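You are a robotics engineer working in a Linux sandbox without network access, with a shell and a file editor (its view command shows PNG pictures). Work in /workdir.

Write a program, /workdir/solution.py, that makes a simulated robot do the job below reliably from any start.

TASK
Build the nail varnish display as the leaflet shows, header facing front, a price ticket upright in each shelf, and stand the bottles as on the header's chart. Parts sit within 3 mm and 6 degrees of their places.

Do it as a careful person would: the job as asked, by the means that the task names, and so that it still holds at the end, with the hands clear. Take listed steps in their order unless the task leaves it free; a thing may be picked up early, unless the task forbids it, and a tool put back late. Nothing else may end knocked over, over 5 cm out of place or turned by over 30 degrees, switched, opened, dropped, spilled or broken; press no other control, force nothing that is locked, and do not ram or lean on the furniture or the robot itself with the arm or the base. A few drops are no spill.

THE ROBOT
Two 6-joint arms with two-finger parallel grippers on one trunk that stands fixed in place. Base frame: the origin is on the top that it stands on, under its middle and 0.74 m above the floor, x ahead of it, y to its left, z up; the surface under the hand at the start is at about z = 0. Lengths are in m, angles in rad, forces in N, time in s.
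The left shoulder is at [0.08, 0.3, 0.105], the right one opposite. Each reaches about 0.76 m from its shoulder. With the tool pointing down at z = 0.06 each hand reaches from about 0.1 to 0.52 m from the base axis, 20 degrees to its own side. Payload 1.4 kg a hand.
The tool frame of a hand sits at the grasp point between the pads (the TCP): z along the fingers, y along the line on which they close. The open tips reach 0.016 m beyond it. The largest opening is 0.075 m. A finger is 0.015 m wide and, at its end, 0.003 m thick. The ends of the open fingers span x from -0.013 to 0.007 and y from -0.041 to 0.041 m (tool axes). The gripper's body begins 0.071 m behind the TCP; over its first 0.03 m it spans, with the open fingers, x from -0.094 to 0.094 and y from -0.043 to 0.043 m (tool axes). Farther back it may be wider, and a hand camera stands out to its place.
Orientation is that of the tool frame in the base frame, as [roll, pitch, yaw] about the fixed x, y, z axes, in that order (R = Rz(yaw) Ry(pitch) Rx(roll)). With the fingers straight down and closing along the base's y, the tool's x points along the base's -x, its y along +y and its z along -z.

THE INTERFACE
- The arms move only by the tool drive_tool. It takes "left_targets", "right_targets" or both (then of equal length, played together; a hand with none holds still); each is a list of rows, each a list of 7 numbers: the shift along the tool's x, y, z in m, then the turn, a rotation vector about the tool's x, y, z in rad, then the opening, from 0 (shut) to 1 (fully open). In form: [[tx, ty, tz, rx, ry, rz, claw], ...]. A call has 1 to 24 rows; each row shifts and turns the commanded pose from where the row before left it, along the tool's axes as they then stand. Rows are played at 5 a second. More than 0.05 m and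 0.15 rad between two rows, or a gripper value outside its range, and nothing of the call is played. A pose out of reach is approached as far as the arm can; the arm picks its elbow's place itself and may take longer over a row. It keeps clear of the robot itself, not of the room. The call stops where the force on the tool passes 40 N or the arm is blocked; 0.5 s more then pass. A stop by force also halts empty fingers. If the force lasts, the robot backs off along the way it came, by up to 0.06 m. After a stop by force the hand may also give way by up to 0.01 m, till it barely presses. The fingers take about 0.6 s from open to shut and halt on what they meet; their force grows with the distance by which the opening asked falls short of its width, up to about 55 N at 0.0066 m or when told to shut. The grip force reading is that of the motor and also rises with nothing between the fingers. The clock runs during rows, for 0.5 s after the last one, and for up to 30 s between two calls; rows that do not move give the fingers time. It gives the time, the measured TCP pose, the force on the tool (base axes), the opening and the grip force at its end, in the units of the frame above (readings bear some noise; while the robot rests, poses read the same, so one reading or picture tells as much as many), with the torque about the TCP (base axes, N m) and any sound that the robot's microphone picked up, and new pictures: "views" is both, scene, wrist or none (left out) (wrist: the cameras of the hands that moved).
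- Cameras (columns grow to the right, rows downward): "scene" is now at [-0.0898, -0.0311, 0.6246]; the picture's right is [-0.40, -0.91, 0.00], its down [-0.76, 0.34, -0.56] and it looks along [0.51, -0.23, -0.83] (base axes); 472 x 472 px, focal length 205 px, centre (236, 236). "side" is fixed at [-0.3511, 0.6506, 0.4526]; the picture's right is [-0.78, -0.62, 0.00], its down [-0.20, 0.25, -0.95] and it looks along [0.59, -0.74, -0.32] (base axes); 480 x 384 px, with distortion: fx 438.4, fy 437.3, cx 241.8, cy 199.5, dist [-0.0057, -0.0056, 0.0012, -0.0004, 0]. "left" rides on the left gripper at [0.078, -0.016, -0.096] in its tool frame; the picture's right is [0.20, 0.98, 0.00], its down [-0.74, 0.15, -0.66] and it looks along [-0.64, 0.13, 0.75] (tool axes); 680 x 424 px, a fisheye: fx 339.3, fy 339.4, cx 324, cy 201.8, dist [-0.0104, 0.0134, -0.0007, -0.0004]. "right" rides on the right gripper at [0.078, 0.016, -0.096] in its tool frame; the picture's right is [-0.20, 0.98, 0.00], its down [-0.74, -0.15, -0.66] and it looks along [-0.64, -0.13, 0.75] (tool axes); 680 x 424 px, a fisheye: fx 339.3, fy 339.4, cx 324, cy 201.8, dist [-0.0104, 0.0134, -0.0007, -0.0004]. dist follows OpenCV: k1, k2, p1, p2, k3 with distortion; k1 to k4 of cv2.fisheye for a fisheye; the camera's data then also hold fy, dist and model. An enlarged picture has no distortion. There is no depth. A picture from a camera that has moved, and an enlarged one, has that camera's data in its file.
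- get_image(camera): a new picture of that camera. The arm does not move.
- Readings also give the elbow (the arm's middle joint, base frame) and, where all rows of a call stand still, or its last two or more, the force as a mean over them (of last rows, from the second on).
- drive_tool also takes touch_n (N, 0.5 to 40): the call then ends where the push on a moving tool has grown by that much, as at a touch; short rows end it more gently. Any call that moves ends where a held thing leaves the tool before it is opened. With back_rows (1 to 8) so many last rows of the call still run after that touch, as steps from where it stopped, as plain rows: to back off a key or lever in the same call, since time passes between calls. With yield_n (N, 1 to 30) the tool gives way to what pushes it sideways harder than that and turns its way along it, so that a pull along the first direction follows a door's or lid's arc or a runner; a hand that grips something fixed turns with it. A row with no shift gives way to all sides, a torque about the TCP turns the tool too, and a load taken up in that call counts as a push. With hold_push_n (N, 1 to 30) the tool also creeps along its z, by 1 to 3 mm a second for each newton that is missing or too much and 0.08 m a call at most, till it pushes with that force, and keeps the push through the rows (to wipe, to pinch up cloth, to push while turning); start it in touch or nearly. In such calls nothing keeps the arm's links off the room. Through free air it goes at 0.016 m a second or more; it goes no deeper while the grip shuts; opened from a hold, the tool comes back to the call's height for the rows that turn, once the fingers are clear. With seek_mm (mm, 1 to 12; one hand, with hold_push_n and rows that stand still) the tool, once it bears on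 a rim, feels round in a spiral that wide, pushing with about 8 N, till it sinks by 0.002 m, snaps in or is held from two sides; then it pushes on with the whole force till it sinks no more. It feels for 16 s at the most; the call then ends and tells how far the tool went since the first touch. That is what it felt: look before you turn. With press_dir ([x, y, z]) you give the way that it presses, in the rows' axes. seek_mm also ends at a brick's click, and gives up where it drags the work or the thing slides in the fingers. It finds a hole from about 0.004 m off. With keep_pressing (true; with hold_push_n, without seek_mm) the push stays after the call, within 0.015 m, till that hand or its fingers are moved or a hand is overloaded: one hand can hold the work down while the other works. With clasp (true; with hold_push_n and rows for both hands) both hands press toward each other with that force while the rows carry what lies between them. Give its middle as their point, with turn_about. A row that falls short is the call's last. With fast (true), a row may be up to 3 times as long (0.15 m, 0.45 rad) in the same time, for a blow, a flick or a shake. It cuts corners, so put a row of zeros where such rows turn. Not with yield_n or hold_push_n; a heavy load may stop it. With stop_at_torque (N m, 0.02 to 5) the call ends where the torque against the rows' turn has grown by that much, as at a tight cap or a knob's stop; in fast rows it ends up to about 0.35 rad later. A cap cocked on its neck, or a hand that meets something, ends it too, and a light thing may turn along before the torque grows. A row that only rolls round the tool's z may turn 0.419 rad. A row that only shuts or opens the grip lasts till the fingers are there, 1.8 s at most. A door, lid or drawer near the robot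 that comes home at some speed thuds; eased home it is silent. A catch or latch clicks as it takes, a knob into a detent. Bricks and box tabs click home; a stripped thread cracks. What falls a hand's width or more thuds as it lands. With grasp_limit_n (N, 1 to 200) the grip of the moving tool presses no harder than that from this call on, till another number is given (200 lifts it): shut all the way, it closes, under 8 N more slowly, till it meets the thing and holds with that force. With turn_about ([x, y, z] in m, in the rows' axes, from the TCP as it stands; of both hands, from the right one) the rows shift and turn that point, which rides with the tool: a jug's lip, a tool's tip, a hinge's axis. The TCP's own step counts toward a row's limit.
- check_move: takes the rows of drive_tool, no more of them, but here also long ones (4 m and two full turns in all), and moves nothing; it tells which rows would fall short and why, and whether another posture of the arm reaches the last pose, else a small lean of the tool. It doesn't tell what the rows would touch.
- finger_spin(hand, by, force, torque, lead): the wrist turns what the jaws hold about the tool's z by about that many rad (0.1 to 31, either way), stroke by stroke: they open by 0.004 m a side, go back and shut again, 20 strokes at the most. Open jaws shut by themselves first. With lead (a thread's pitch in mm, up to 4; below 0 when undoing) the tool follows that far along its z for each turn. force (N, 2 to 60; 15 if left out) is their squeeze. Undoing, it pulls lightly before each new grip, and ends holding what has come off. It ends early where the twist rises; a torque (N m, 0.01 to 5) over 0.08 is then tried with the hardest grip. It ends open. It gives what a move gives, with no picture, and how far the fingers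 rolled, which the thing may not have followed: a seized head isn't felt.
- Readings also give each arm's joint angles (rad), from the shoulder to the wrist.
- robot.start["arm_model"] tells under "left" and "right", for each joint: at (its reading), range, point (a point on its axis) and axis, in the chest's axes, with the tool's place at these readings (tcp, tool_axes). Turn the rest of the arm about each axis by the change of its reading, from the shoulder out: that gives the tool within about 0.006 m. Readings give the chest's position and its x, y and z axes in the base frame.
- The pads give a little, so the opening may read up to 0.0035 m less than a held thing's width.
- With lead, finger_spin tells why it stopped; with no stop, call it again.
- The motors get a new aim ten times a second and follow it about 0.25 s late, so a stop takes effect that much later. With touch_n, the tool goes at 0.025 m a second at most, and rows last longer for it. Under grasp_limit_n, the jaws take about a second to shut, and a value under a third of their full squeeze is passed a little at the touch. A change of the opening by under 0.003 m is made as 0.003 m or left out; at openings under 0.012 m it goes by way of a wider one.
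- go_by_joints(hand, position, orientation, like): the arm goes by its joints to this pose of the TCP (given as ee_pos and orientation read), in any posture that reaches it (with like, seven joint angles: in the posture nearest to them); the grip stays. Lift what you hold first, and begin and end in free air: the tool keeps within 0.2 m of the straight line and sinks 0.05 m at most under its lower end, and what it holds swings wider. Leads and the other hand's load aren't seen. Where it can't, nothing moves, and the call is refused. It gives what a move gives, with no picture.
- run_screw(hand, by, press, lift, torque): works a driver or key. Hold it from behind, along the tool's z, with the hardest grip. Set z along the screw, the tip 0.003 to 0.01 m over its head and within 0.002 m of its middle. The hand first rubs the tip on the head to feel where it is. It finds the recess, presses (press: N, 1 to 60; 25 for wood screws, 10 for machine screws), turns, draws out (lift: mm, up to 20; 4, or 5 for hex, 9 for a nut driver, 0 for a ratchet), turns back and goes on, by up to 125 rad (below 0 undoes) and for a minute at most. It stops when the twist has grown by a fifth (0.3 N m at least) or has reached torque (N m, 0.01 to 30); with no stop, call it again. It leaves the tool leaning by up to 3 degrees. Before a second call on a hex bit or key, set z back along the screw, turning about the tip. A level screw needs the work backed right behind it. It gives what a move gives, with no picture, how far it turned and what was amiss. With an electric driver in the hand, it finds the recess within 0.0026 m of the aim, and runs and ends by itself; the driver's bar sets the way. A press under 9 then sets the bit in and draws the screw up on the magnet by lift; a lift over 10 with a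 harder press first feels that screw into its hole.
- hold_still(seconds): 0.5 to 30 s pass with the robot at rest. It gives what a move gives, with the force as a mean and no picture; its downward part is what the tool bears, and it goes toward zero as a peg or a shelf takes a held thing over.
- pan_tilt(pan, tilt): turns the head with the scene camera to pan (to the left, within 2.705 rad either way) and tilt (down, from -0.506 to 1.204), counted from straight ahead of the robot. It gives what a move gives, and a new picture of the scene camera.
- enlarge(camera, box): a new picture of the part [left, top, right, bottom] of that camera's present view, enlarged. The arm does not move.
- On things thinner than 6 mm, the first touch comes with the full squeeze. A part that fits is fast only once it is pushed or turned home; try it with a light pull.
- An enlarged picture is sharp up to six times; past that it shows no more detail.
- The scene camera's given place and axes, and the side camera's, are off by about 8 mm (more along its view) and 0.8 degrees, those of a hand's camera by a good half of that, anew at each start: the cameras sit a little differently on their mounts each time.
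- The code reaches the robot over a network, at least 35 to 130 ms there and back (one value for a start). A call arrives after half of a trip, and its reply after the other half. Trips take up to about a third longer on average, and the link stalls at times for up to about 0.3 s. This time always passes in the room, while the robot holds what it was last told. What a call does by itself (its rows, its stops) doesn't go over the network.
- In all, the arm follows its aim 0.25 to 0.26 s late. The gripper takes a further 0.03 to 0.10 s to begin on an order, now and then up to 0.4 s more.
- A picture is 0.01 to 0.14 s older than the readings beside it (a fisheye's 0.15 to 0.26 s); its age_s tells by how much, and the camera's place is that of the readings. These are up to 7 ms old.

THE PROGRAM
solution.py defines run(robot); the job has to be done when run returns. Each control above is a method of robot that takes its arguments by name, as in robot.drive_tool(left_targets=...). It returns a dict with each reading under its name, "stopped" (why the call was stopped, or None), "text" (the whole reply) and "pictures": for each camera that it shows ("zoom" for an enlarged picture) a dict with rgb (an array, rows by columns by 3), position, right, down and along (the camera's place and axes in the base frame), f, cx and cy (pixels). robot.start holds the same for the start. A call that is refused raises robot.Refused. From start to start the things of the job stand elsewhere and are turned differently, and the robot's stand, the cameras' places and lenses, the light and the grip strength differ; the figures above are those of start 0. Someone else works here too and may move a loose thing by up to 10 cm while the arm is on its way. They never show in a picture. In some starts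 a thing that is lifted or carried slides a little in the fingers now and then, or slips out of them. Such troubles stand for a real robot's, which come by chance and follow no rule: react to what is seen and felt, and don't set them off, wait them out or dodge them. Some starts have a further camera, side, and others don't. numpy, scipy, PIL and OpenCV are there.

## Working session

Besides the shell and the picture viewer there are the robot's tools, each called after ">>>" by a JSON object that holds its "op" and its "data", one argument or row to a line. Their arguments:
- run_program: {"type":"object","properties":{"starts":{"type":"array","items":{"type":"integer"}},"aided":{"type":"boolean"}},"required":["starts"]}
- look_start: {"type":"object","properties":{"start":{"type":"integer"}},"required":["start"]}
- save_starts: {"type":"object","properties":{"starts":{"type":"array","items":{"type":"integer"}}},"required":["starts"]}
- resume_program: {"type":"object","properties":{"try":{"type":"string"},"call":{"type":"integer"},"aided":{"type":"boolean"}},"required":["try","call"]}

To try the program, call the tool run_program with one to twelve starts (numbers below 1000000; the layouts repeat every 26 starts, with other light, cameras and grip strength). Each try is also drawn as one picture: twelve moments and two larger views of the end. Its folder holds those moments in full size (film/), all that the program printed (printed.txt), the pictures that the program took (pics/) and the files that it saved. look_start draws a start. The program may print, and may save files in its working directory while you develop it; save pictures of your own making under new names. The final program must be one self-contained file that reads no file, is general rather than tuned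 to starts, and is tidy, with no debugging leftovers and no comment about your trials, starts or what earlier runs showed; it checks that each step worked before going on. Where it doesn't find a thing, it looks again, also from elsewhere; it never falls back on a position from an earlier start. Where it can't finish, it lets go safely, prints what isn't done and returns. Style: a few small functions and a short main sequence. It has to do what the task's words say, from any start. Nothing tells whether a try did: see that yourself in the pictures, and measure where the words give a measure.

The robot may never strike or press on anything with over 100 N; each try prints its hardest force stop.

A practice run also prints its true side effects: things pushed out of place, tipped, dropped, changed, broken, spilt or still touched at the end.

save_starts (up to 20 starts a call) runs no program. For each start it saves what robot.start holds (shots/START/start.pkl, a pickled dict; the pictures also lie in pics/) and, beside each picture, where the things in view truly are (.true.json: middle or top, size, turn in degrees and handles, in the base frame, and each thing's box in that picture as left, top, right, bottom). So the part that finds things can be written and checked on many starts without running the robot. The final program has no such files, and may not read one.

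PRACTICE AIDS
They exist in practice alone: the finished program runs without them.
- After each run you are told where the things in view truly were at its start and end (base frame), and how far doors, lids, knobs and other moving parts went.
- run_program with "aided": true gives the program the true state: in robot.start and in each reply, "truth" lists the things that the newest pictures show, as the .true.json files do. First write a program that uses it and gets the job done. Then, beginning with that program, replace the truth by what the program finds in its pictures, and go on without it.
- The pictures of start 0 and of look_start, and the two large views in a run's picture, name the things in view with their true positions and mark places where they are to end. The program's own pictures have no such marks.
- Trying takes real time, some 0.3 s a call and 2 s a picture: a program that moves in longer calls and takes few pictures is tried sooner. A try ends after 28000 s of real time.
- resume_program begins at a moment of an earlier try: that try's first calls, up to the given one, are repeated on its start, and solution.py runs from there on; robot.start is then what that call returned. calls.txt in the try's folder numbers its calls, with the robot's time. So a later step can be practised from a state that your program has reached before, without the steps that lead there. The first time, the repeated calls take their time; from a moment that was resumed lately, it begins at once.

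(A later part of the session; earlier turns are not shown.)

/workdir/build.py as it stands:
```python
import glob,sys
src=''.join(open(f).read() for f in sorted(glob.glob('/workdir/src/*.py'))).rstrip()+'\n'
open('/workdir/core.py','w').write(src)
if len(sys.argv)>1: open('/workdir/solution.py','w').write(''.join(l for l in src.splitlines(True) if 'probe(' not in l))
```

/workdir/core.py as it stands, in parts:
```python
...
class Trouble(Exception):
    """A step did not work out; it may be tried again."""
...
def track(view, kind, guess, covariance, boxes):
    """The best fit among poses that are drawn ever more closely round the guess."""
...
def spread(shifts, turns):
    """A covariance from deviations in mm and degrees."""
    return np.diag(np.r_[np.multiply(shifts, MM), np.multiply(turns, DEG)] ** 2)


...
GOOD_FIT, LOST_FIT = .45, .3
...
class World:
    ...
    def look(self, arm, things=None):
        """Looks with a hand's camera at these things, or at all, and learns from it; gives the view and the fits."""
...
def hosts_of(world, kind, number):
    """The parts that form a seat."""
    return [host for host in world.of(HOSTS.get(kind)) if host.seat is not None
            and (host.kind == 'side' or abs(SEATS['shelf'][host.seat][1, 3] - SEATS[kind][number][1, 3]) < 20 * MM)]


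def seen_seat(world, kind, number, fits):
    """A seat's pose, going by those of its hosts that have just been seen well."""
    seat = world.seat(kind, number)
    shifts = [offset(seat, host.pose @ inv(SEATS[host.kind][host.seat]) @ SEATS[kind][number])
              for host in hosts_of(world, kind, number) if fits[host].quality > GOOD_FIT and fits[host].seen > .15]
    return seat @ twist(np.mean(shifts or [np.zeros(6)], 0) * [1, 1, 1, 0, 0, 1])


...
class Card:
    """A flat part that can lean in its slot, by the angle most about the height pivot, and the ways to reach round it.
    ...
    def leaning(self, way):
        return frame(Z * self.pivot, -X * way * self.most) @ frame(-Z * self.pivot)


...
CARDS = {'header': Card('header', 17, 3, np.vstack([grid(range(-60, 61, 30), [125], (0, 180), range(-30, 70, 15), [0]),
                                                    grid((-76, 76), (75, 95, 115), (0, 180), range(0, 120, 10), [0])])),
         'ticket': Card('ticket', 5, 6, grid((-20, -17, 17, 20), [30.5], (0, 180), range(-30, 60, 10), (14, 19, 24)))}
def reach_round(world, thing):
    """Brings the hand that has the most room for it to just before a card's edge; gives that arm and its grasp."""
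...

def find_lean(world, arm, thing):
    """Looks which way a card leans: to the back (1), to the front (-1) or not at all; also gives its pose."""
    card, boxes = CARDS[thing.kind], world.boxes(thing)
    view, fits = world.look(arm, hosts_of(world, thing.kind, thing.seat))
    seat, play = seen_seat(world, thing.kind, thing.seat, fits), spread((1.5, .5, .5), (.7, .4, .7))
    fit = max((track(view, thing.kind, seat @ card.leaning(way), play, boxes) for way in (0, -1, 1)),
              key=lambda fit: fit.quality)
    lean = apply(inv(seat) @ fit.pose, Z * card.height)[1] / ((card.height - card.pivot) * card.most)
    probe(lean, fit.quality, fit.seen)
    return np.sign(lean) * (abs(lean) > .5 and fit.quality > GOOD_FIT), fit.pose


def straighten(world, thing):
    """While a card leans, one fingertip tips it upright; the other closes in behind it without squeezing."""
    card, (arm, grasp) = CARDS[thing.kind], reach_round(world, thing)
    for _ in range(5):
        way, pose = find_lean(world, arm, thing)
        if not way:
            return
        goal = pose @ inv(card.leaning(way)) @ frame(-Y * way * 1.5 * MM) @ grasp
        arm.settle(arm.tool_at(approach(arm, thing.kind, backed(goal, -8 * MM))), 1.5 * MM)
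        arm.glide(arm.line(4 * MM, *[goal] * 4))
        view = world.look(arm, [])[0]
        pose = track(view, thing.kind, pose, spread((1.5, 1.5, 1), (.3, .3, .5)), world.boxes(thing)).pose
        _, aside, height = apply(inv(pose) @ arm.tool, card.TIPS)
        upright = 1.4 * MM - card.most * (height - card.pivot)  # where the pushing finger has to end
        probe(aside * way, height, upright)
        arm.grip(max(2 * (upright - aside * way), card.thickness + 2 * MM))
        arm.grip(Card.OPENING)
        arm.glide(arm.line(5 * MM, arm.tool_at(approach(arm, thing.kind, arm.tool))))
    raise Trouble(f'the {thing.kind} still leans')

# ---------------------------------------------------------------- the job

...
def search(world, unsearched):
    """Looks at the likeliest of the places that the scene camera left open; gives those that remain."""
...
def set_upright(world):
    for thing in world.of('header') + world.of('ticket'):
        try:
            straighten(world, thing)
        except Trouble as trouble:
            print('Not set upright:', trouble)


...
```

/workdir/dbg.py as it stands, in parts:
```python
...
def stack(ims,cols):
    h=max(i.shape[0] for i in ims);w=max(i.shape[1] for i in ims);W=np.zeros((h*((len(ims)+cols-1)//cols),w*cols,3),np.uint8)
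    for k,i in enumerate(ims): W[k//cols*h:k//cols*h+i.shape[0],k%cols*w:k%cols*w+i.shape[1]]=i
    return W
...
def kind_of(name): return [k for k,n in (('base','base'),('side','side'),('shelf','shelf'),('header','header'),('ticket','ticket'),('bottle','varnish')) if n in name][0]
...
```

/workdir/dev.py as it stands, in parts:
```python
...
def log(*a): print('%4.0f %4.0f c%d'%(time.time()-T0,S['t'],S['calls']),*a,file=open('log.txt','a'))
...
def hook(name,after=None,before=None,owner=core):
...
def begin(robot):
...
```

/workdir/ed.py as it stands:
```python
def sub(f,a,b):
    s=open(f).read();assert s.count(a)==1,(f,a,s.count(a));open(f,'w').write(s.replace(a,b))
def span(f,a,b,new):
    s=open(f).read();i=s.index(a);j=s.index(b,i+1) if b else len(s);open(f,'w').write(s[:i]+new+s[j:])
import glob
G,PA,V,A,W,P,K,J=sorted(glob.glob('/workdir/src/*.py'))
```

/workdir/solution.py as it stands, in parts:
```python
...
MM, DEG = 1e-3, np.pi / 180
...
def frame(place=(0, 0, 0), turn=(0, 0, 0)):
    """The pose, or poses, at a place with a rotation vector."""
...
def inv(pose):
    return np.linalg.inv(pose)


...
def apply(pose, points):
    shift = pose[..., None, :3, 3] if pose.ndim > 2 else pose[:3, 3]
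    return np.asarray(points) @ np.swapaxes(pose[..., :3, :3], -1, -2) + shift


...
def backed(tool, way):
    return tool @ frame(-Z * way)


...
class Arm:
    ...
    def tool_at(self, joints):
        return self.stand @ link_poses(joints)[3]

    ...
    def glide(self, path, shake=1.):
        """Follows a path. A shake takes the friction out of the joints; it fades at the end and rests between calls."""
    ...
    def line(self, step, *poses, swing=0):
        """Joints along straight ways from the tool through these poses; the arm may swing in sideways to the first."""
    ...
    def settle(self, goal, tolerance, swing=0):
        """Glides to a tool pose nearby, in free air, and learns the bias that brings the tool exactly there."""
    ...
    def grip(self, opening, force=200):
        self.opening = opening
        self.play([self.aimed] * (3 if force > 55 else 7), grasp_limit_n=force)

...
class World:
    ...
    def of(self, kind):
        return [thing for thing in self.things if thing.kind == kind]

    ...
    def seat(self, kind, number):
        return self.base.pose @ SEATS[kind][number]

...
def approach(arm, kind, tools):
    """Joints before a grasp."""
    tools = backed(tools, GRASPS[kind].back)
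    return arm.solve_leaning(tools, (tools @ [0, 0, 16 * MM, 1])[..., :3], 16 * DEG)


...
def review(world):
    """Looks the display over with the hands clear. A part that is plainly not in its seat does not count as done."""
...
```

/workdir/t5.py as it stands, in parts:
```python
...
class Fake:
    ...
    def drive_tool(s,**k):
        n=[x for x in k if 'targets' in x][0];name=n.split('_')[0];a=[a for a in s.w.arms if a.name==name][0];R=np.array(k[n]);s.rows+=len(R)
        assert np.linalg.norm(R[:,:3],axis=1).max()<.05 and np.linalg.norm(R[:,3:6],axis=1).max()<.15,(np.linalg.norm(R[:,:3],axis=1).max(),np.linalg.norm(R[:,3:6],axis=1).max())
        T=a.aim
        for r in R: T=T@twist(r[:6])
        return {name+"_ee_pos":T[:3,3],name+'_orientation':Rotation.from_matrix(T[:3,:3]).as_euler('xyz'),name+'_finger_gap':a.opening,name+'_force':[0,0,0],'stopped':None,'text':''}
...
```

```bash
cd /workdir && cat > exp5.py <<'E'
from dev import *
def true_state(w,thing):
    T=S['truth'] or [];c=[t for t in T if kind_of(t['name'])==thing.kind]
    mid=apply(w.seat(thing.kind,thing.seat),Z*CARDS[thing.kind].height/2)
    t=min(c,key=lambda t: np.linalg.norm(t['centre']-mid),default=None)
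    return 'TRUE tilt %s'%t['tilt'] if t and np.linalg.norm(t['centre']-mid)<.02 else 'TRUE ?'
def probe(*a):
    if isinstance(a[1],Arm): log('  ease %.1f'%(a[0]/MM),a[1].name,a[2].kind,a[2].seat);S['thing']=a[2]
    else: log('  probe',np.round(np.array(a)/(MM if abs(a[1])<.14 and abs(a[2])<.01 else 1),2),true_state(S['w'],S['thing']))
core.probe=probe
hook('grip',lambda r,a,o,*x: log('  grip %.1f -> %.1f'%(o/MM,a.gap/MM),'force',a.force),None,Arm)
def tip(w,thing,way):
    card,(arm,grasp)=CARDS[thing.kind],reach_round(w,thing)
    for k in range(3):
        now,pose=find_lean(w,arm,thing)
        if now==way: return
        goal=pose@inv(card.leaning(now))@frame(Y*way*4*MM)@grasp
        arm.settle(arm.tool_at(approach(arm,thing.kind,backed(goal,-8*MM))),1.5*MM);arm.glide(arm.line(4*MM,*[goal]*4))
        arm.grip(card.thickness+3*MM);arm.grip(Card.OPENING+4*MM)
        arm.glide(arm.line(5*MM,arm.tool_at(approach(arm,thing.kind,arm.tool))))
        arm.grip(Card.OPENING)
def exp(robot,rounds=(1,-1)):
    import traceback
    w,_=begin(robot);S['w']=w
    try:
        set_upright(w)
        for way in rounds:
            for t in w.of('header')+w.of('ticket'):
                try:
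                    log('TIP',t.kind,t.seat,way);tip(w,t,way);log('FIX');straighten(w,t)
                except Trouble as e: log('TROUBLE',e)
        log('FINAL');set_upright(w);review(w)
    except Exception: log('CRASH',traceback.format_exc()[-1500:])
E
printf 'import sys\nsys.path.insert(0,"/workdir")\nfrom exp5 import *\ndef run(robot): exp(robot)\n' > solution.py
printf 'runs/050_start322/w1022.pkl 1\nruns/050_start312/w1011.pkl 1\nruns/050_start315/w1254.pkl 1\nruns/050_start320/w1039.pkl 1\n' > resume.txt; tail -3 runs/050_start322/log.txt
```

```text
1624 1498 c1018 look 148 right ba:0.54/0.33 bo8:0.72/0.82 
1624 1498 c1018   placed 1.6 -0.0 -0.1 0.1 -0.1 -0.0
1629 1504 c1022 CHECKPOINT
```

>>> {"op": "resume_program", "data": {
  "try": "050_start322",
  "call": 1022,
  "aided": true
}}

```text
start 322: the program ran to its end; ended at 2301 s after 662 calls; force stops 0; side effects: none; picture: runs/054_start322/film.png
truly, at the start (base frame, m): black display base middle [0.379, 0.096, 0.013], turned -99.0 degrees; purple stepped side middle [0.409, -0.086, 0.062], turned -87.0 degrees; purple stepped side middle [0.411, -0.142, 0.062], turned -87.0 degrees; white shelf bar middle [0.211, 0.105, 0.008], turned -102.0 degrees; white shelf bar middle [0.288, 0.311, 0.008], turned -81.0 degrees; white shelf bar middle [0.409, 0.358, 0.008], turned -89.0 degrees; pink header card middle [0.536, 0.292, 0.074], turned -90.0 degrees; yellow price ticket middle [0.405, -0.21, 0.023], turned -123.0 degrees; yellow price ticket middle [0.446, -0.237, 0.023], turned -123.0 degrees; yellow price ticket middle [0.488, -0.265, 0.023], turned -123.0 degrees; red nail varnish middle [0.196, -0.037, 0.033], turned -97.0 degrees; pink nail varnish middle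 [0.191, -0.123, 0.033], turned -92.0 degrees; orange nail varnish middle [0.323, -0.341, 0.033], turned -126.0 degrees; yellow nail varnish middle [0.298, -0.068, 0.033], turned -85.0 degrees; green nail varnish middle [0.242, -0.02, 0.033], turned -92.0 degrees; teal nail varnish middle [0.307, -0.197, 0.033], turned 64.0 degrees
truly, at the end (base frame, m): black display base middle [0.379, 0.096, 0.013], turned -99.0 degrees; purple stepped side middle [0.39, 0.165, 0.063], turned -99.0 degrees; purple stepped side middle [0.368, 0.027, 0.063], turned -99.0 degrees; white shelf bar middle [0.324, 0.104, 0.039], turned -99.0 degrees; white shelf bar middle [0.414, 0.09, 0.095], turned -99.0 degrees; white shelf bar middle [0.37, 0.098, 0.067], turned -99.0 degrees; pink header card middle [0.45, 0.084, 0.159], turned -99.0 degrees; yellow price ticket middle [0.31, 0.106, 0.053], turned -99.0 degrees; yellow price ticket middle [0.398, 0.092, 0.109], turned -99.0 degrees; yellow price ticket middle [0.356, 0.101, 0.081], turned -99.0 degrees; red nail varnish middle [0.336, 0.143, 0.069], turned -24.0 degrees; pink nail varnish middle [0.33, 0.102, 0.069], turned -34.0 degrees; orange nail varnish middle [0.324, 0.064, 0.069], turned -36.0 degrees; yellow nail varnish middle [0.383, 0.137, 0.097], turned -55.0 degrees; green nail varnish middle [0.377, 0.097, 0.097], turned -27.0 degrees; teal nail varnish middle [0.37, 0.058, 0.097], turned 155.0 degrees
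```

```bash
cd /workdir && cut -c6-150 runs/054_start322/log.txt | grep -v ' look \|grip 19\|grip 23\|settle' | head -170
```

```text
   0 c1022 RESUME runs/050_start322/w1022.pkl
   0 c1022   ease 21.0 right header 0
1511 c1027   probe [-0.09  0.79  0.63] TRUE ?
1511 c1027   ease 2.1 right ticket 0
1520 c1034   probe [0.01 0.78 0.67] TRUE ?
1520 c1034   ease 3.1 right ticket 2
1527 c1039   probe [-0.22  0.76  0.67] TRUE ?
1527 c1039   ease 2.7 left ticket 1
1542 c1050   probe [0.82 0.59 0.67] TRUE ?
1554 c1059   probe [-4.94 31.66 -1.39] TRUE ?
1556 c1061   grip 7.1 -> 6.7 force [-0.5  0.4 -1. ]
1560 c1066   probe [-1.18  0.66  0.7 ] TRUE ?
1572 c1075   probe [-6.14 31.75 -1.4 ] TRUE ?
1574 c1077   grip 9.5 -> 9.1 force [0.2 1.  0.7]
1578 c1082   probe [0.82 0.59 0.63] TRUE ?
1588 c1089   probe [-3.02 32.41 -1.47] TRUE ?
1590 c1091   grip 4.0 -> 4.4 force [-0.3  0.7 -0.8]
1594 c1096   probe [-0.36  0.61  0.7 ] TRUE ?
1594 c1096 TIP header 0 1
1594 c1096   ease 21.0 right header 0
1606 c1103   probe [-0.08  0.79  0.61] TRUE ?
1618 c1111   grip 6.0 -> 6.7 force [-1.1 -0.6 -0.1]
1624 c1118   probe [0.88 0.62 0.73] TRUE ?
1624 c1118 FIX
1624 c1118   ease 21.0 right header 0
1628 c1123   probe [0.85 0.62 0.93] TRUE ?
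1641 c1132   probe [-1.46 84.78 -2.15] TRUE ?
1643 c1134   grip 5.0 -> 5.3 force [ 0.3 -0.4  0.4]
1648 c1139   probe [-0.02  0.77  0.82] TRUE ?
1648 c1139 TIP ticket 0 1
1648 c1139   ease 2.1 right ticket 0
1657 c1146   probe [-0.48  0.76  0.67] TRUE ?
1669 c1154   grip 5.0 -> 4.9 force [-2.  -3.7 -1. ]
1675 c1161   probe [-0.31  0.74  0.7 ] TRUE ?
1688 c1171   grip 5.0 -> 5.9 force [-2.5 -2.5 -0.9]
1694 c1178   probe [-0.25  0.75  0.67] TRUE ?
1703 c1184   grip 5.0 -> 5.5 force [-3.2 -3.8 -2.2]
1708 c1190 FIX
1708 c1190   ease 2.1 right ticket 0
1714 c1195   probe [-0.24  0.73  0.67] TRUE ?
1714 c1195 TIP ticket 2 1
1714 c1195   ease 3.1 right ticket 2
1721 c1200   probe [-0.22  0.75  0.7 ] TRUE ?
1735 c1210   grip 5.0 -> 5.1 force [-0.1  0.2  0.8]
1741 c1217   probe [-0.21  0.74  0.67] TRUE ?
1754 c1227   grip 5.0 -> 4.2 force [0.1 2.4 0.5]
1760 c1234   probe [0.54 0.75 0.7 ] TRUE ?
1760 c1234 FIX
1760 c1234   ease 3.1 right ticket 2
1766 c1239   probe [0.56 0.75 0.67] TRUE ?
1773 c1244   probe [-4.42 36.88 -1.94] TRUE ?
1774 c1246   grip 5.0 -> 4.6 force [ 0.1 -0.9  0.5]
1779 c1251   probe [0.54 0.75 0.7 ] TRUE ?
1792 c1260   probe [-8.04 33.33 -1.57] TRUE ?
1794 c1262   grip 12.9 -> 13.5 force [1.1 1.5 0.7]
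1798 c1267   probe [0.56 0.78 0.68] TRUE ?
1810 c1276   probe [-5.84 31.71 -1.4 ] TRUE ?
1812 c1278   grip 8.9 -> 8.9 force [-0.8 -3.  -0.6]
1816 c1283   probe [-1.19  0.71  0.68] TRUE ?
1828 c1292   probe [-2.96 35.32 -1.77] TRUE ?
1830 c1294   grip 4.0 -> 3.8 force [-1.  -2.7 -0.6]
1834 c1299   probe [0.69 0.75 0.7 ] TRUE ?
1846 c1308   probe [-6.11 30.74 -1.3 ] TRUE ?
1848 c1310   grip 9.6 -> 9.7 force [ 0.5 -0.6  0.6]
1852 c1314 TROUBLE the ticket still leans
1852 c1314 TIP ticket 1 1
1852 c1314   ease 2.7 left ticket 1
1868 c1325   probe [-0.34  0.62  0.65] TRUE ?
1881 c1335   grip 5.0 -> 4.6 force [-0.2  0.9  1.2]
1887 c1342   probe [0.83 0.58 0.69] TRUE ?
1887 c1342 FIX
1887 c1342   ease 2.7 left ticket 1
1892 c1347   probe [0.82 0.6  0.67] TRUE ?
1902 c1354   probe [-4.65 32.34 -1.46] TRUE ?
1904 c1356   grip 6.4 -> 7.0 force [-0.6  0.7  0.7]
1908 c1361   probe [-1.18  0.66  0.7 ] TRUE ?
1918 c1368   probe [-5.23 30.83 -1.3 ] TRUE ?
1920 c1370   grip 7.9 -> 8.4 force [-1.1  1.1 -0.3]
1924 c1375   probe [0.83 0.61 0.65] TRUE ?
1933 c1382   probe [-2.89 30.43 -1.26] TRUE ?
1935 c1384   grip 4.0 -> 4.6 force [-0.4  0.2 -1. ]
1940 c1389   probe [-0.08  0.66  0.69] TRUE ?
1940 c1389 TIP header 0 -1
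1940 c1389   ease 21.1 right header 0
1952 c1398   probe [-0.09  0.75  0.61] TRUE ?
1968 c1408   grip 6.0 -> 5.3 force [-1.3 -1.5  0.4]
1974 c1415   probe [-0.83  0.64  0.65] TRUE ?
1974 c1415 FIX
1974 c1415   ease 21.0 right header 0
1978 c1420   probe [-0.92  0.77  0.89] TRUE ?
1989 c1427   probe [-2.91 74.56 -1.61] TRUE ?
1990 c1429   grip 5.0 -> 4.6 force [-1.5 -1.2 -0.7]
1996 c1434   probe [0.72 0.62 0.89] TRUE ?
2007 c1441   probe [-3.66 80.66 -1.93] TRUE ?
2009 c1443   grip 5.0 -> 5.1 force [-1.4 -0.3 -0.7]
2014 c1448   probe [-0.81  0.63  0.85] TRUE ?
2026 c1455   probe [-6.53 77.86 -1.79] TRUE ?
2028 c1457   grip 9.5 -> 10.1 force [-1.1 -0.2 -0.8]
2033 c1462   probe [0.82 0.64 0.96] TRUE ?
2047 c1471   probe [-2.98 80.19 -1.91] TRUE ?
2049 c1473   grip 5.0 -> 4.2 force [-3.  -1.5 -1.2]
2054 c1478   probe [-0.82  0.78  0.79] TRUE ?
2065 c1485   probe [-5.42 77.12 -1.75] TRUE ?
2067 c1487   grip 7.4 -> 6.5 force [-1.  -0.1 -0.5]
2073 c1491 TROUBLE the header still leans
2073 c1491 TIP ticket 0 -1
2073 c1491   ease 2.1 right ticket 0
2081 c1498   probe [-0.31  0.78  0.67] TRUE ?
2095 c1508   grip 5.0 -> 4.9 force [1.5 2.7 1.8]
2101 c1515   probe [-1.2   0.62  0.67] TRUE ?
2101 c1515 FIX
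2101 c1515   ease 2.1 right ticket 0
2107 c1520   probe [-1.03  0.54  0.68] TRUE ?
2119 c1529   probe [-3.48 32.22 -1.45] TRUE ?
2121 c1531   grip 4.1 -> 4.0 force [-1.  -1.  -0.1]
2126 c1536   probe [-0.72  0.7   0.69] TRUE ?
2139 c1545   probe [-1.36 37.05 -1.96] TRUE ?
2140 c1547   grip 4.0 -> 4.0 force [-0.7 -1.2 -0.2]
2145 c1552   probe [-0.24  0.72  0.7 ] TRUE ?
2145 c1552 TIP ticket 2 -1
2145 c1552   ease 3.1 right ticket 2
2152 c1557   probe [-1.11  0.74  0.67] TRUE ?
2152 c1557 FIX
2152 c1557   ease 3.1 right ticket 2
2157 c1562   probe [-1.12  0.73  0.67] TRUE ?
2170 c1571   probe [-4.59 32.02 -1.43] TRUE ?
2172 c1573   grip 6.3 -> 5.9 force [0.2 1.8 0.6]
2176 c1578   probe [0.81 0.74 0.7 ] TRUE ?
2189 c1587   probe [-8.84 32.17 -1.45] TRUE ?
2191 c1589   grip 14.8 -> 14.8 force [0.5 2.3 1. ]
2195 c1594   probe [0.81 0.81 0.67] TRUE ?
2208 c1603   probe [-5.62 36.51 -1.9 ] TRUE ?
2209 c1605   grip 7.4 -> 7.8 force [0.1 0.6 0.9]
2214 c1610   probe [0.82 0.74 0.7 ] TRUE ?
2226 c1619   probe [-8.9  38.01 -2.06] TRUE ?
2227 c1621   grip 13.7 -> 13.7 force [-0.3 -3.9 -2.9]
2232 c1626   probe [0.81 0.76 0.68] TRUE ?
2244 c1635   probe [-7.14 36.73 -1.92] TRUE ?
2246 c1637   grip 10.4 -> 10.6 force [0.5 2.1 0.6]
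2250 c1641 TROUBLE the ticket still leans
2250 c1641 TIP ticket 1 -1
2250 c1641   ease 2.7 left ticket 1
2266 c1652   probe [-0.05  0.61  0.63] TRUE ?
2274 c1658   grip 5.0 -> 5.1 force [0.7 0.4 0.1]
2279 c1665   probe [-1.17  0.64  0.7 ] TRUE ?
2279 c1665 FIX
2279 c1665   ease 2.7 left ticket 1
2285 c1670   probe [-1.19  0.65  0.63] TRUE ?
2292 c1675   probe [-4.51 31.67 -1.39] TRUE ?
2294 c1677   grip 6.2 -> 6.3 force [-1.   0.8 -1.1]
2298 c1682   probe [0.82 0.61 0.69] TRUE ?
2301 c1684 CRASH Traceback (most recent call last):
e "/workdir/exp5.py", line 30, in exp
og('TIP',t.kind,t.seat,way);tip(w,t,way);log('FIX');straighten(w,t)
                                                    ~~~~~~~~~~^^^^^
e "/workdir/core.py", line 1913, in straighten
~~~~~~~~~^^^^^^^^^^^^^^^^^^^^^^^^^^^^^^^^^^^^^^^^^^^^^^^^^^^^^^^^^^^^^^^^^^^^^^^^^
e "/workdir/dev.py", line 66, in g
ry: r=f(*a,**k)
      ~^^^^^^^^
elf.glide(self.line(4.5 * MM, *[goal] * 4, swing=swing))
~~~~~~~~~^^^^^^^^^^^^^^^^^^^^^^^^^^^^^^^^^^^^^^^^^^^^^^^
e "/workdir/core.py", line 753, in glide
elf.play(np.where(self.guard_room(shaken)[:, None] > 0, shaken, path))
~~~~~~~~^^^^^^^^^^^^^^^^^^^^^^^^^^^^^^^^^^^^^^^^^^^^^^^^^^^^^^^^^^^^^^
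e "/workdir/dev.py", line 89, in play
ry: _play(a,path,**k)
    ~~~~~^^^^^^^^^^^^
e "/workdir/core.py", line 730, in play
eply = self.robot.drive_tool(**targets, **options)
```

```bash
cd /workdir
cat > solution.py <<'E'
def run(robot):
    def go(openings,**k):
        t=robot.drive_tool(left_targets=[[0]*6+[1.]],grasp_limit_n=200)['time_s']
        r=robot.drive_tool(left_targets=[[0]*6+[o] for o in openings],**k)
        print(k,openings[-1],len(openings),'%.2f s gap %.1f'%(r['time_s']-t,r['left_finger_gap']*1e3))
    for lim in (200,20,7,4,2,1):
        go([.95],grasp_limit_n=lim);go([.5],grasp_limit_n=lim);go([.1],grasp_limit_n=lim);go([0],grasp_limit_n=lim)
    for lim in (200,1):
        go([1-.01*k for k in range(1,21)],grasp_limit_n=lim)
E
```

```text
(no output)
```

>>> {"op": "resume_program", "data": {
  "try": "050_start322",
  "call": 1022,
  "aided": true
}}

```text
start 322: the program ran to its end; ended at 1620 s after 52 calls; force stops 0; side effects: none; picture: runs/055_start322/film.png
truly, at the start (base frame, m): black display base middle [0.379, 0.096, 0.013], turned -99.0 degrees; purple stepped side middle [0.409, -0.086, 0.062], turned -87.0 degrees; purple stepped side middle [0.411, -0.142, 0.062], turned -87.0 degrees; white shelf bar middle [0.211, 0.105, 0.008], turned -102.0 degrees; white shelf bar middle [0.288, 0.311, 0.008], turned -81.0 degrees; white shelf bar middle [0.409, 0.358, 0.008], turned -89.0 degrees; pink header card middle [0.536, 0.292, 0.074], turned -90.0 degrees; yellow price ticket middle [0.405, -0.21, 0.023], turned -123.0 degrees; yellow price ticket middle [0.446, -0.237, 0.023], turned -123.0 degrees; yellow price ticket middle [0.488, -0.265, 0.023], turned -123.0 degrees; red nail varnish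 middle [0.196, -0.037, 0.033], turned -97.0 degrees; pink nail varnish middle [0.191, -0.123, 0.033], turned -92.0 degrees; orange nail varnish middle [0.323, -0.341, 0.033], turned -126.0 degrees; yellow nail varnish middle [0.298, -0.068, 0.033], turned -85.0 degrees; green nail varnish middle [0.242, -0.02, 0.033], turned -92.0 degrees; teal nail varnish middle [0.307, -0.197, 0.033], turned 64.0 degrees
truly, at the end (base frame, m): black display base middle [0.379, 0.096, 0.013], turned -99.0 degrees; purple stepped side middle [0.39, 0.165, 0.063], turned -99.0 degrees; purple stepped side middle [0.368, 0.027, 0.063], turned -99.0 degrees; white shelf bar middle [0.324, 0.104, 0.039], turned -99.0 degrees; white shelf bar middle [0.415, 0.09, 0.095], turned -99.0 degrees; white shelf bar middle [0.37, 0.098, 0.067], turned -99.0 degrees; pink header card middle [0.448, 0.085, 0.159], turned -99.0 degrees; yellow price ticket middle [0.308, 0.106, 0.053], turned -99.0 degrees; yellow price ticket middle [0.399, 0.092, 0.109], turned -99.0 degrees; yellow price ticket middle [0.356, 0.101, 0.081], turned -99.0 degrees; red nail varnish middle [0.337, 0.143, 0.069], turned -23.0 degrees; pink nail varnish middle [0.33, 0.102, 0.069], turned -34.0 degrees; orange nail varnish middle [0.324, 0.064, 0.069], turned -36.0 degrees; yellow nail varnish middle [0.383, 0.137, 0.097], turned -55.0 degrees; green nail varnish middle [0.377, 0.097, 0.097], turned -22.0 degrees; teal nail varnish middle [0.37, 0.058, 0.097], turned 155.0 degrees
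{'grasp_limit_n': 200} 0.95 1 1.30 s gap 71.1
{'grasp_limit_n': 200} 0.5 1 1.00 s gap 38.0
{'grasp_limit_n': 200} 0.1 1 1.10 s gap 7.0
{'grasp_limit_n': 200} 0 1 1.10 s gap 0.0
{'grasp_limit_n': 20} 0.95 1 1.20 s gap 71.1
{'grasp_limit_n': 20} 0.5 1 2.90 s gap 39.0
{'grasp_limit_n': 20} 0.1 1 4.90 s gap 8.2
{'grasp_limit_n': 20} 0 1 5.10 s gap 0.0
{'grasp_limit_n': 7} 0.95 1 1.20 s gap 72.0
{'grasp_limit_n': 7} 0.5 1 3.00 s gap 39.1
{'grasp_limit_n': 7} 0.1 1 5.00 s gap 8.2
{'grasp_limit_n': 7} 0 1 5.40 s gap 0.0
{'grasp_limit_n': 4} 0.95 1 1.50 s gap 71.6
{'grasp_limit_n': 4} 0.5 1 2.90 s gap 37.6
{'grasp_limit_n': 4} 0.1 1 5.00 s gap 7.4
{'grasp_limit_n': 4} 0 1 5.20 s gap 0.2
{'grasp_limit_n': 2} 0.95 1 0.70 s gap 71.8
{'grasp_limit_n': 2} 0.5 1 3.20 s gap 35.7
{'grasp_limit_n': 2} 0.1 1 5.40 s gap 7.0
{'grasp_limit_n': 2} 0 1 5.30 s gap 0.0
{'grasp_limit_n': 1} 0.95 1 1.20 s gap 70.9
{'grasp_limit_n': 1} 0.5 1 3.00 s gap 37.8
{'grasp_limit_n': 1} 0.1 1 5.50 s gap 7.8
{'grasp_limit_n': 1} 0 1 5.40 s gap 0.0
{'grasp_limit_n': 200} 0.8 20 4.60 s gap 60.0
{'grasp_limit_n': 1} 0.8 20 5.10 s gap 60.0
```

```bash
cd /workdir && cat runs/055*/printed.txt
```

```text
{'grasp_limit_n': 200} 0.95 1 1.30 s gap 71.1
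{'grasp_limit_n': 200} 0.5 1 1.00 s gap 38.0
{'grasp_limit_n': 200} 0.1 1 1.10 s gap 7.0
{'grasp_limit_n': 200} 0 1 1.10 s gap 0.0
{'grasp_limit_n': 20} 0.95 1 1.20 s gap 71.1
{'grasp_limit_n': 20} 0.5 1 2.90 s gap 39.0
{'grasp_limit_n': 20} 0.1 1 4.90 s gap 8.2
{'grasp_limit_n': 20} 0 1 5.10 s gap 0.0
{'grasp_limit_n': 7} 0.95 1 1.20 s gap 72.0
{'grasp_limit_n': 7} 0.5 1 3.00 s gap 39.1
{'grasp_limit_n': 7} 0.1 1 5.00 s gap 8.2
{'grasp_limit_n': 7} 0 1 5.40 s gap 0.0
{'grasp_limit_n': 4} 0.95 1 1.50 s gap 71.6
{'grasp_limit_n': 4} 0.5 1 2.90 s gap 37.6
{'grasp_limit_n': 4} 0.1 1 5.00 s gap 7.4
{'grasp_limit_n': 4} 0 1 5.20 s gap 0.2
{'grasp_limit_n': 2} 0.95 1 0.70 s gap 71.8
{'grasp_limit_n': 2} 0.5 1 3.20 s gap 35.7
{'grasp_limit_n': 2} 0.1 1 5.40 s gap 7.0
{'grasp_limit_n': 2} 0 1 5.30 s gap 0.0
{'grasp_limit_n': 1} 0.95 1 1.20 s gap 70.9
{'grasp_limit_n': 1} 0.5 1 3.00 s gap 37.8
{'grasp_limit_n': 1} 0.1 1 5.50 s gap 7.8
{'grasp_limit_n': 1} 0 1 5.40 s gap 0.0
{'grasp_limit_n': 200} 0.8 20 4.60 s gap 60.0
{'grasp_limit_n': 1} 0.8 20 5.10 s gap 60.0
```

```bash
cd /workdir && grep -n 'c1587\|c1619\|c1260\|c1059\|c1132\|c1545' runs/054_start322/log.txt | grep look; python3 - <<'E'
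import re,cv2,numpy as np
from dbg import stack
L=[l for l in open('runs/054_start322/log.txt') if ' look ' in l and re.search(r'c(1587|1619|1260|1059|1132|1545) ',l)]
ims=[cv2.resize(cv2.imread('runs/054_start322/looks/%s.jpg'%l.split()[4]),(520,520)) for l in L]
cv2.imwrite('pics/a.png',stack(ims,3))
E
grep -h '^15[89][0-9]\|^161[0-9]' runs/054_start322/joints.txt | cut -c1-170 | head -22
```

```text
18:1297 1554 c1059 look 005 left ba:0.77/0.11 
51:1365 1641 c1132 look 014 right  
109:1473 1792 c1260 look 026 right ba:0.66/0.18 
231:1739 2139 c1545 look 059 right  
253:1776 2189 c1587 look 065 right ba:0.66/0.17 
267:1799 2226 c1619 look 069 right ba:0.65/0.17 
1580 right 11 | 70.60 43.49 53.25 68.02 -21.15 -15.23 | -0.26 1.44 -1.01 0.76 0.05 -0.08 | 1.29 0.50 -6.00 -0.74 0.12 -0.44 | 1.10 2.50 0.20 | 18.8 0
1582 right 11 | 70.60 43.49 53.25 68.02 -21.15 -15.23 | -0.07 0.76 0.40 -0.15 -0.04 0.01 | -0.33 1.11 -0.55 0.17 -0.21 -0.29 | -0.20 -2.40 -2.10 | 18.8 0
1584 right 11 | 70.60 43.49 53.25 68.02 -21.15 -15.23 | 0.02 0.19 0.18 -0.26 0.01 0.10 | -0.51 1.72 3.33 0.65 -0.35 -0.24 | 0.20 0.00 -0.40 | 18.8 0
1586 right 14 | 69.74 44.44 55.73 64.27 -20.92 -16.12 | 0.20 -0.61 0.55 -0.08 -0.05 0.20 | -0.49 1.58 4.14 0.68 -0.37 -0.22 | -0.80 -2.60 -2.00 | 18.8 0
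1589 right 3 | 69.98 44.43 55.73 64.25 -20.81 -16.08 | 0.23 -0.62 0.48 -0.19 -0.13 0.24 | -0.49 1.58 4.14 0.68 -0.37 -0.22 | 0.50 2.30 1.00 | 14.8 0
1591 right 3 | 69.98 44.43 55.73 64.25 -20.81 -16.08 | 0.25 -0.63 0.53 -0.22 -0.14 0.26 | -0.49 1.58 4.14 0.68 -0.37 -0.22 | -0.40 -0.30 -0.20 | 18.8 0
1593 right 12 | 71.45 42.56 52.61 69.38 -21.28 -14.55 | -0.14 0.25 0.45 -0.82 0.21 -0.39 | -0.49 1.58 4.14 0.68 -0.37 -0.22 | -0.60 0.40 -1.70 | 18.8 0
1596 right 11 | 70.60 43.47 53.33 67.93 -21.16 -15.21 | 0.23 -0.70 0.62 -0.34 0.02 -0.00 | -0.49 1.58 4.14 0.68 -0.37 -0.22 | 0.60 3.80 0.20 | 18.8 0
1598 right 10 | 70.60 43.47 53.33 67.93 -21.16 -15.21 | 0.13 -0.44 -0.06 -0.13 -0.11 0.02 | 1.10 1.38 2.00 0.35 -0.28 -0.41 | -0.60 1.90 0.70 | 18.8 0
1612 right 10 | 70.58 43.41 53.31 67.94 -21.10 -15.26 | -0.18 0.13 -0.33 0.29 -0.11 -0.08 | 1.11 0.35 -1.76 -0.19 -0.02 -0.45 | -0.70 -1.80 -1.70 | 18.6 0
1614 right 10 | 70.58 43.41 53.31 67.94 -21.10 -15.26 | -0.09 0.19 1.04 -0.48 -0.00 -0.02 | -0.17 1.03 -2.26 -0.07 0.04 -0.35 | 0.40 -0.60 -0.90 | 18.6 0
1616 right 11 | 70.58 43.41 53.31 67.94 -21.10 -15.26 | -0.09 0.12 0.72 -0.32 0.06 0.00 | -0.25 2.03 0.81 0.28 -0.07 -0.31 | -0.70 -2.70 -1.40 | 18.6 0
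1618 right 14 | 69.72 44.37 55.78 64.19 -20.87 -16.16 | 0.27 -0.62 -0.51 0.18 -0.08 0.38 | -0.30 2.55 2.31 0.45 -0.15 -0.28 | -1.50 -4.90 -2.50 | 18.6 0
```

View /workdir/pics/a.png

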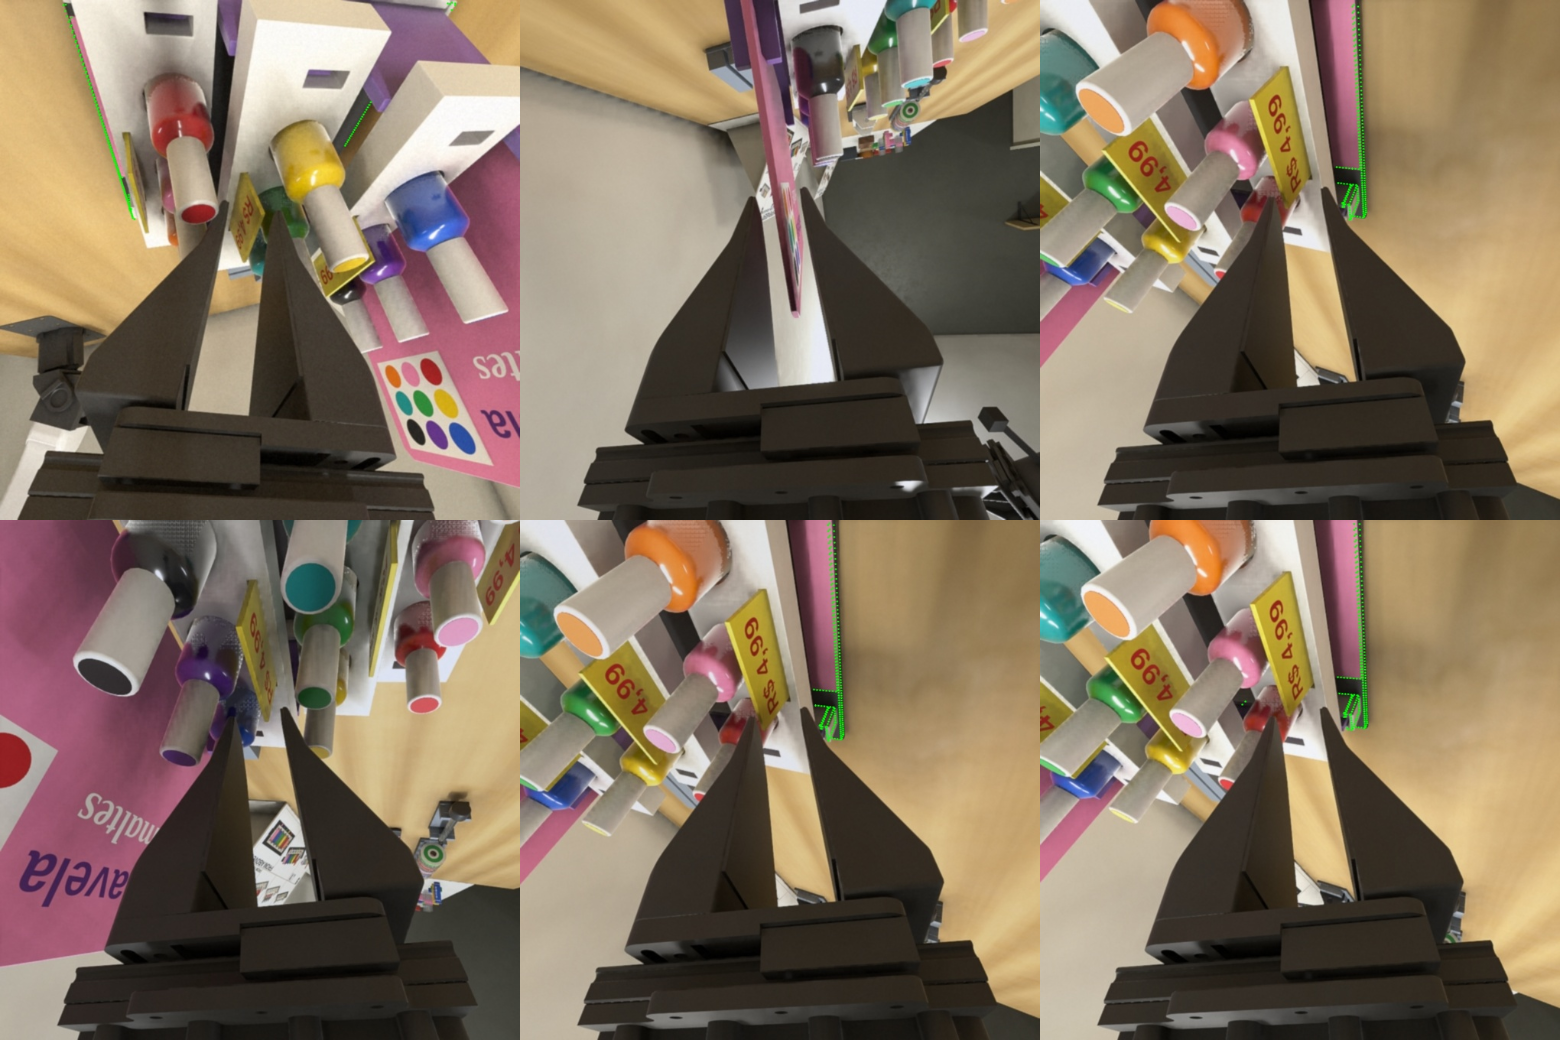

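```bash
cd /workdir && cat > e4.py <<'E'
from ed import *
span(K,'def find_lean(',None,'''def find_lean(world, arm, thing):
    """Looks how far a card leans, from -1 (to the front) to 1 (to the back); also gives its seat."""
    card, boxes = CARDS[thing.kind], world.boxes(thing)
    view, fits = world.look(arm, hosts_of(world, thing.kind, thing.seat))
    seat, play = seen_seat(world, thing.kind, thing.seat, fits), spread((1.5, .5, .5), (.7, .4, .7))
    fit = max((track(view, thing.kind, seat @ card.leaning(way), play, boxes) for way in (0, -1, 1)),
              key=lambda fit: fit.quality)
    lean = apply(inv(seat) @ fit.pose, Z * card.height)[1] / ((card.height - card.pivot) * card.most)
    probe(lean, fit.quality, fit.seen, apply(inv(seat) @ arm.tool, card.TIPS), arm.gap)
    return lean * (fit.quality > GOOD_FIT), seat


def straighten(world, thing):
    """While a card leans, the fingertips close slowly round its edge until one of them has tipped it upright."""
    card, (arm, grasp) = CARDS[thing.kind], reach_round(world, thing)
    for _ in range(6):
        lean, seat = find_lean(world, arm, thing)
        if abs(lean) < .5:
            return
        goal = seat @ frame(-Y * np.sign(lean) * 1.5 * MM) @ grasp
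        arm.settle(arm.tool_at(approach(arm, thing.kind, backed(goal, -8 * MM))), 2.5 * MM)
        free_bias = arm.bias
        arm.settle(goal, 2.5 * MM)
        for gap in np.arange(card.OPENING, card.thickness + MM, -3.1 * MM)[1:]:
            arm.grip(gap, 4)
            if find_lean(world, arm, thing)[0] * np.sign(lean) < .25:
                break
        arm.bias = free_bias
        arm.grip(card.OPENING)
        arm.glide(arm.line(5 * MM, arm.tool_at(approach(arm, thing.kind, arm.tool))))
    raise Trouble(f'the {thing.kind} still leans')

''')
sub(K,'[30.5]','[29]')
sub('exp5.py','''    mid=apply(w.seat(thing.kind,thing.seat),Z*CARDS[thing.kind].height/2)
    t=min(c,key=lambda t: np.linalg.norm(t['centre']-mid),default=None)
    return 'TRUE tilt %s'%t['tilt'] if t and np.linalg.norm(t['centre']-mid)<.02 else 'TRUE ?'
''','''    mid=apply(w.seat(thing.kind,thing.seat),Z*CARDS[thing.kind].height/2)
    return 'TRUE %s'%[t['tilt'] for t in c if abs(t['centre'][2]-mid[2])<.01]
''')
sub('exp5.py','''log('  probe',np.round(np.array(a)/(MM if abs(a[1])<.14 and abs(a[2])<.01 else 1),2),true_state(S['w'],S['thing']))''','''log('  lean %.2f q%.2f/%.2f'%a[:3],'tips',np.round(a[3]/MM,1),'gap %.1f'%(a[4]/MM),true_state(S['w'],S['thing']))''')
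sub('exp5.py','''        if now==way: return
        goal=pose@inv(card.leaning(now))@frame(Y*way*4*MM)@grasp
''','''        if now*way>.5: return
        goal=pose@frame(Y*way*4*MM)@grasp
''')
sub('exp5.py',"arm.glide(arm.line(4*MM,*[goal]*4))","arm.settle(goal,3*MM)")
sub('exp5.py',"hook('grip'","0 and hook('grip'")
sub('exp5.py',"w,_=begin(robot);S['w']=w","w,_=begin(robot);S['w']=w;S['t0']=1e9")
E
python3 e4.py && python3 build.py && printf 'import sys\nsys.path.insert(0,"/workdir")\nfrom exp5 import *\ndef run(robot): exp(robot)\n' > solution.py
```

```text
(no output)
```

>>> {"op": "resume_program", "data": {
  "try": "050_start322",
  "call": 1022,
  "aided": true
}}

```text
start 322: the program ran to its end; ended at 2236 s after 598 calls; force stops 0; side effects: none; picture: runs/056_start322/film.png
truly, at the start (base frame, m): black display base middle [0.379, 0.096, 0.013], turned -99.0 degrees; purple stepped side middle [0.409, -0.086, 0.062], turned -87.0 degrees; purple stepped side middle [0.411, -0.142, 0.062], turned -87.0 degrees; white shelf bar middle [0.211, 0.105, 0.008], turned -102.0 degrees; white shelf bar middle [0.288, 0.311, 0.008], turned -81.0 degrees; white shelf bar middle [0.409, 0.358, 0.008], turned -89.0 degrees; pink header card middle [0.536, 0.292, 0.074], turned -90.0 degrees; yellow price ticket middle [0.405, -0.21, 0.023], turned -123.0 degrees; yellow price ticket middle [0.446, -0.237, 0.023], turned -123.0 degrees; yellow price ticket middle [0.488, -0.265, 0.023], turned -123.0 degrees; red nail varnish middle [0.196, -0.037, 0.033], turned -97.0 degrees; pink nail varnish middle [0.191, -0.123, 0.033], turned -92.0 degrees; orange nail varnish middle [0.323, -0.341, 0.033], turned -126.0 degrees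; yellow nail varnish middle [0.298, -0.068, 0.033], turned -85.0 degrees; green nail varnish middle [0.242, -0.02, 0.033], turned -92.0 degrees; teal nail varnish middle [0.307, -0.197, 0.033], turned 64.0 degrees
truly, at the end (base frame, m): black display base middle [0.379, 0.096, 0.013], turned -99.0 degrees; purple stepped side middle [0.391, 0.165, 0.063], turned -99.0 degrees; purple stepped side middle [0.369, 0.027, 0.063], turned -99.0 degrees; white shelf bar middle [0.324, 0.105, 0.039], turned -99.0 degrees; white shelf bar middle [0.416, 0.09, 0.095], turned -99.0 degrees; white shelf bar middle [0.371, 0.098, 0.067], turned -99.0 degrees; pink header card middle [0.448, 0.085, 0.159], turned -99.0 degrees; yellow price ticket middle [0.309, 0.107, 0.053], turned -99.0 degrees; yellow price ticket middle [0.401, 0.091, 0.109], turned -99.0 degrees; yellow price ticket middle [0.356, 0.101, 0.081], turned -99.0 degrees; red nail varnish middle [0.336, 0.144, 0.069], turned -18.0 degrees; pink nail varnish middle [0.329, 0.104, 0.069], turned -33.0 degrees; orange nail varnish middle [0.324, 0.065, 0.069], turned -36.0 degrees; yellow nail varnish middle [0.383, 0.136, 0.097], turned -54.0 degrees; green nail varnish middle [0.377, 0.097, 0.097], turned -24.0 degrees; teal nail varnish middle [0.371, 0.057, 0.097], turned 155.0 degrees
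```

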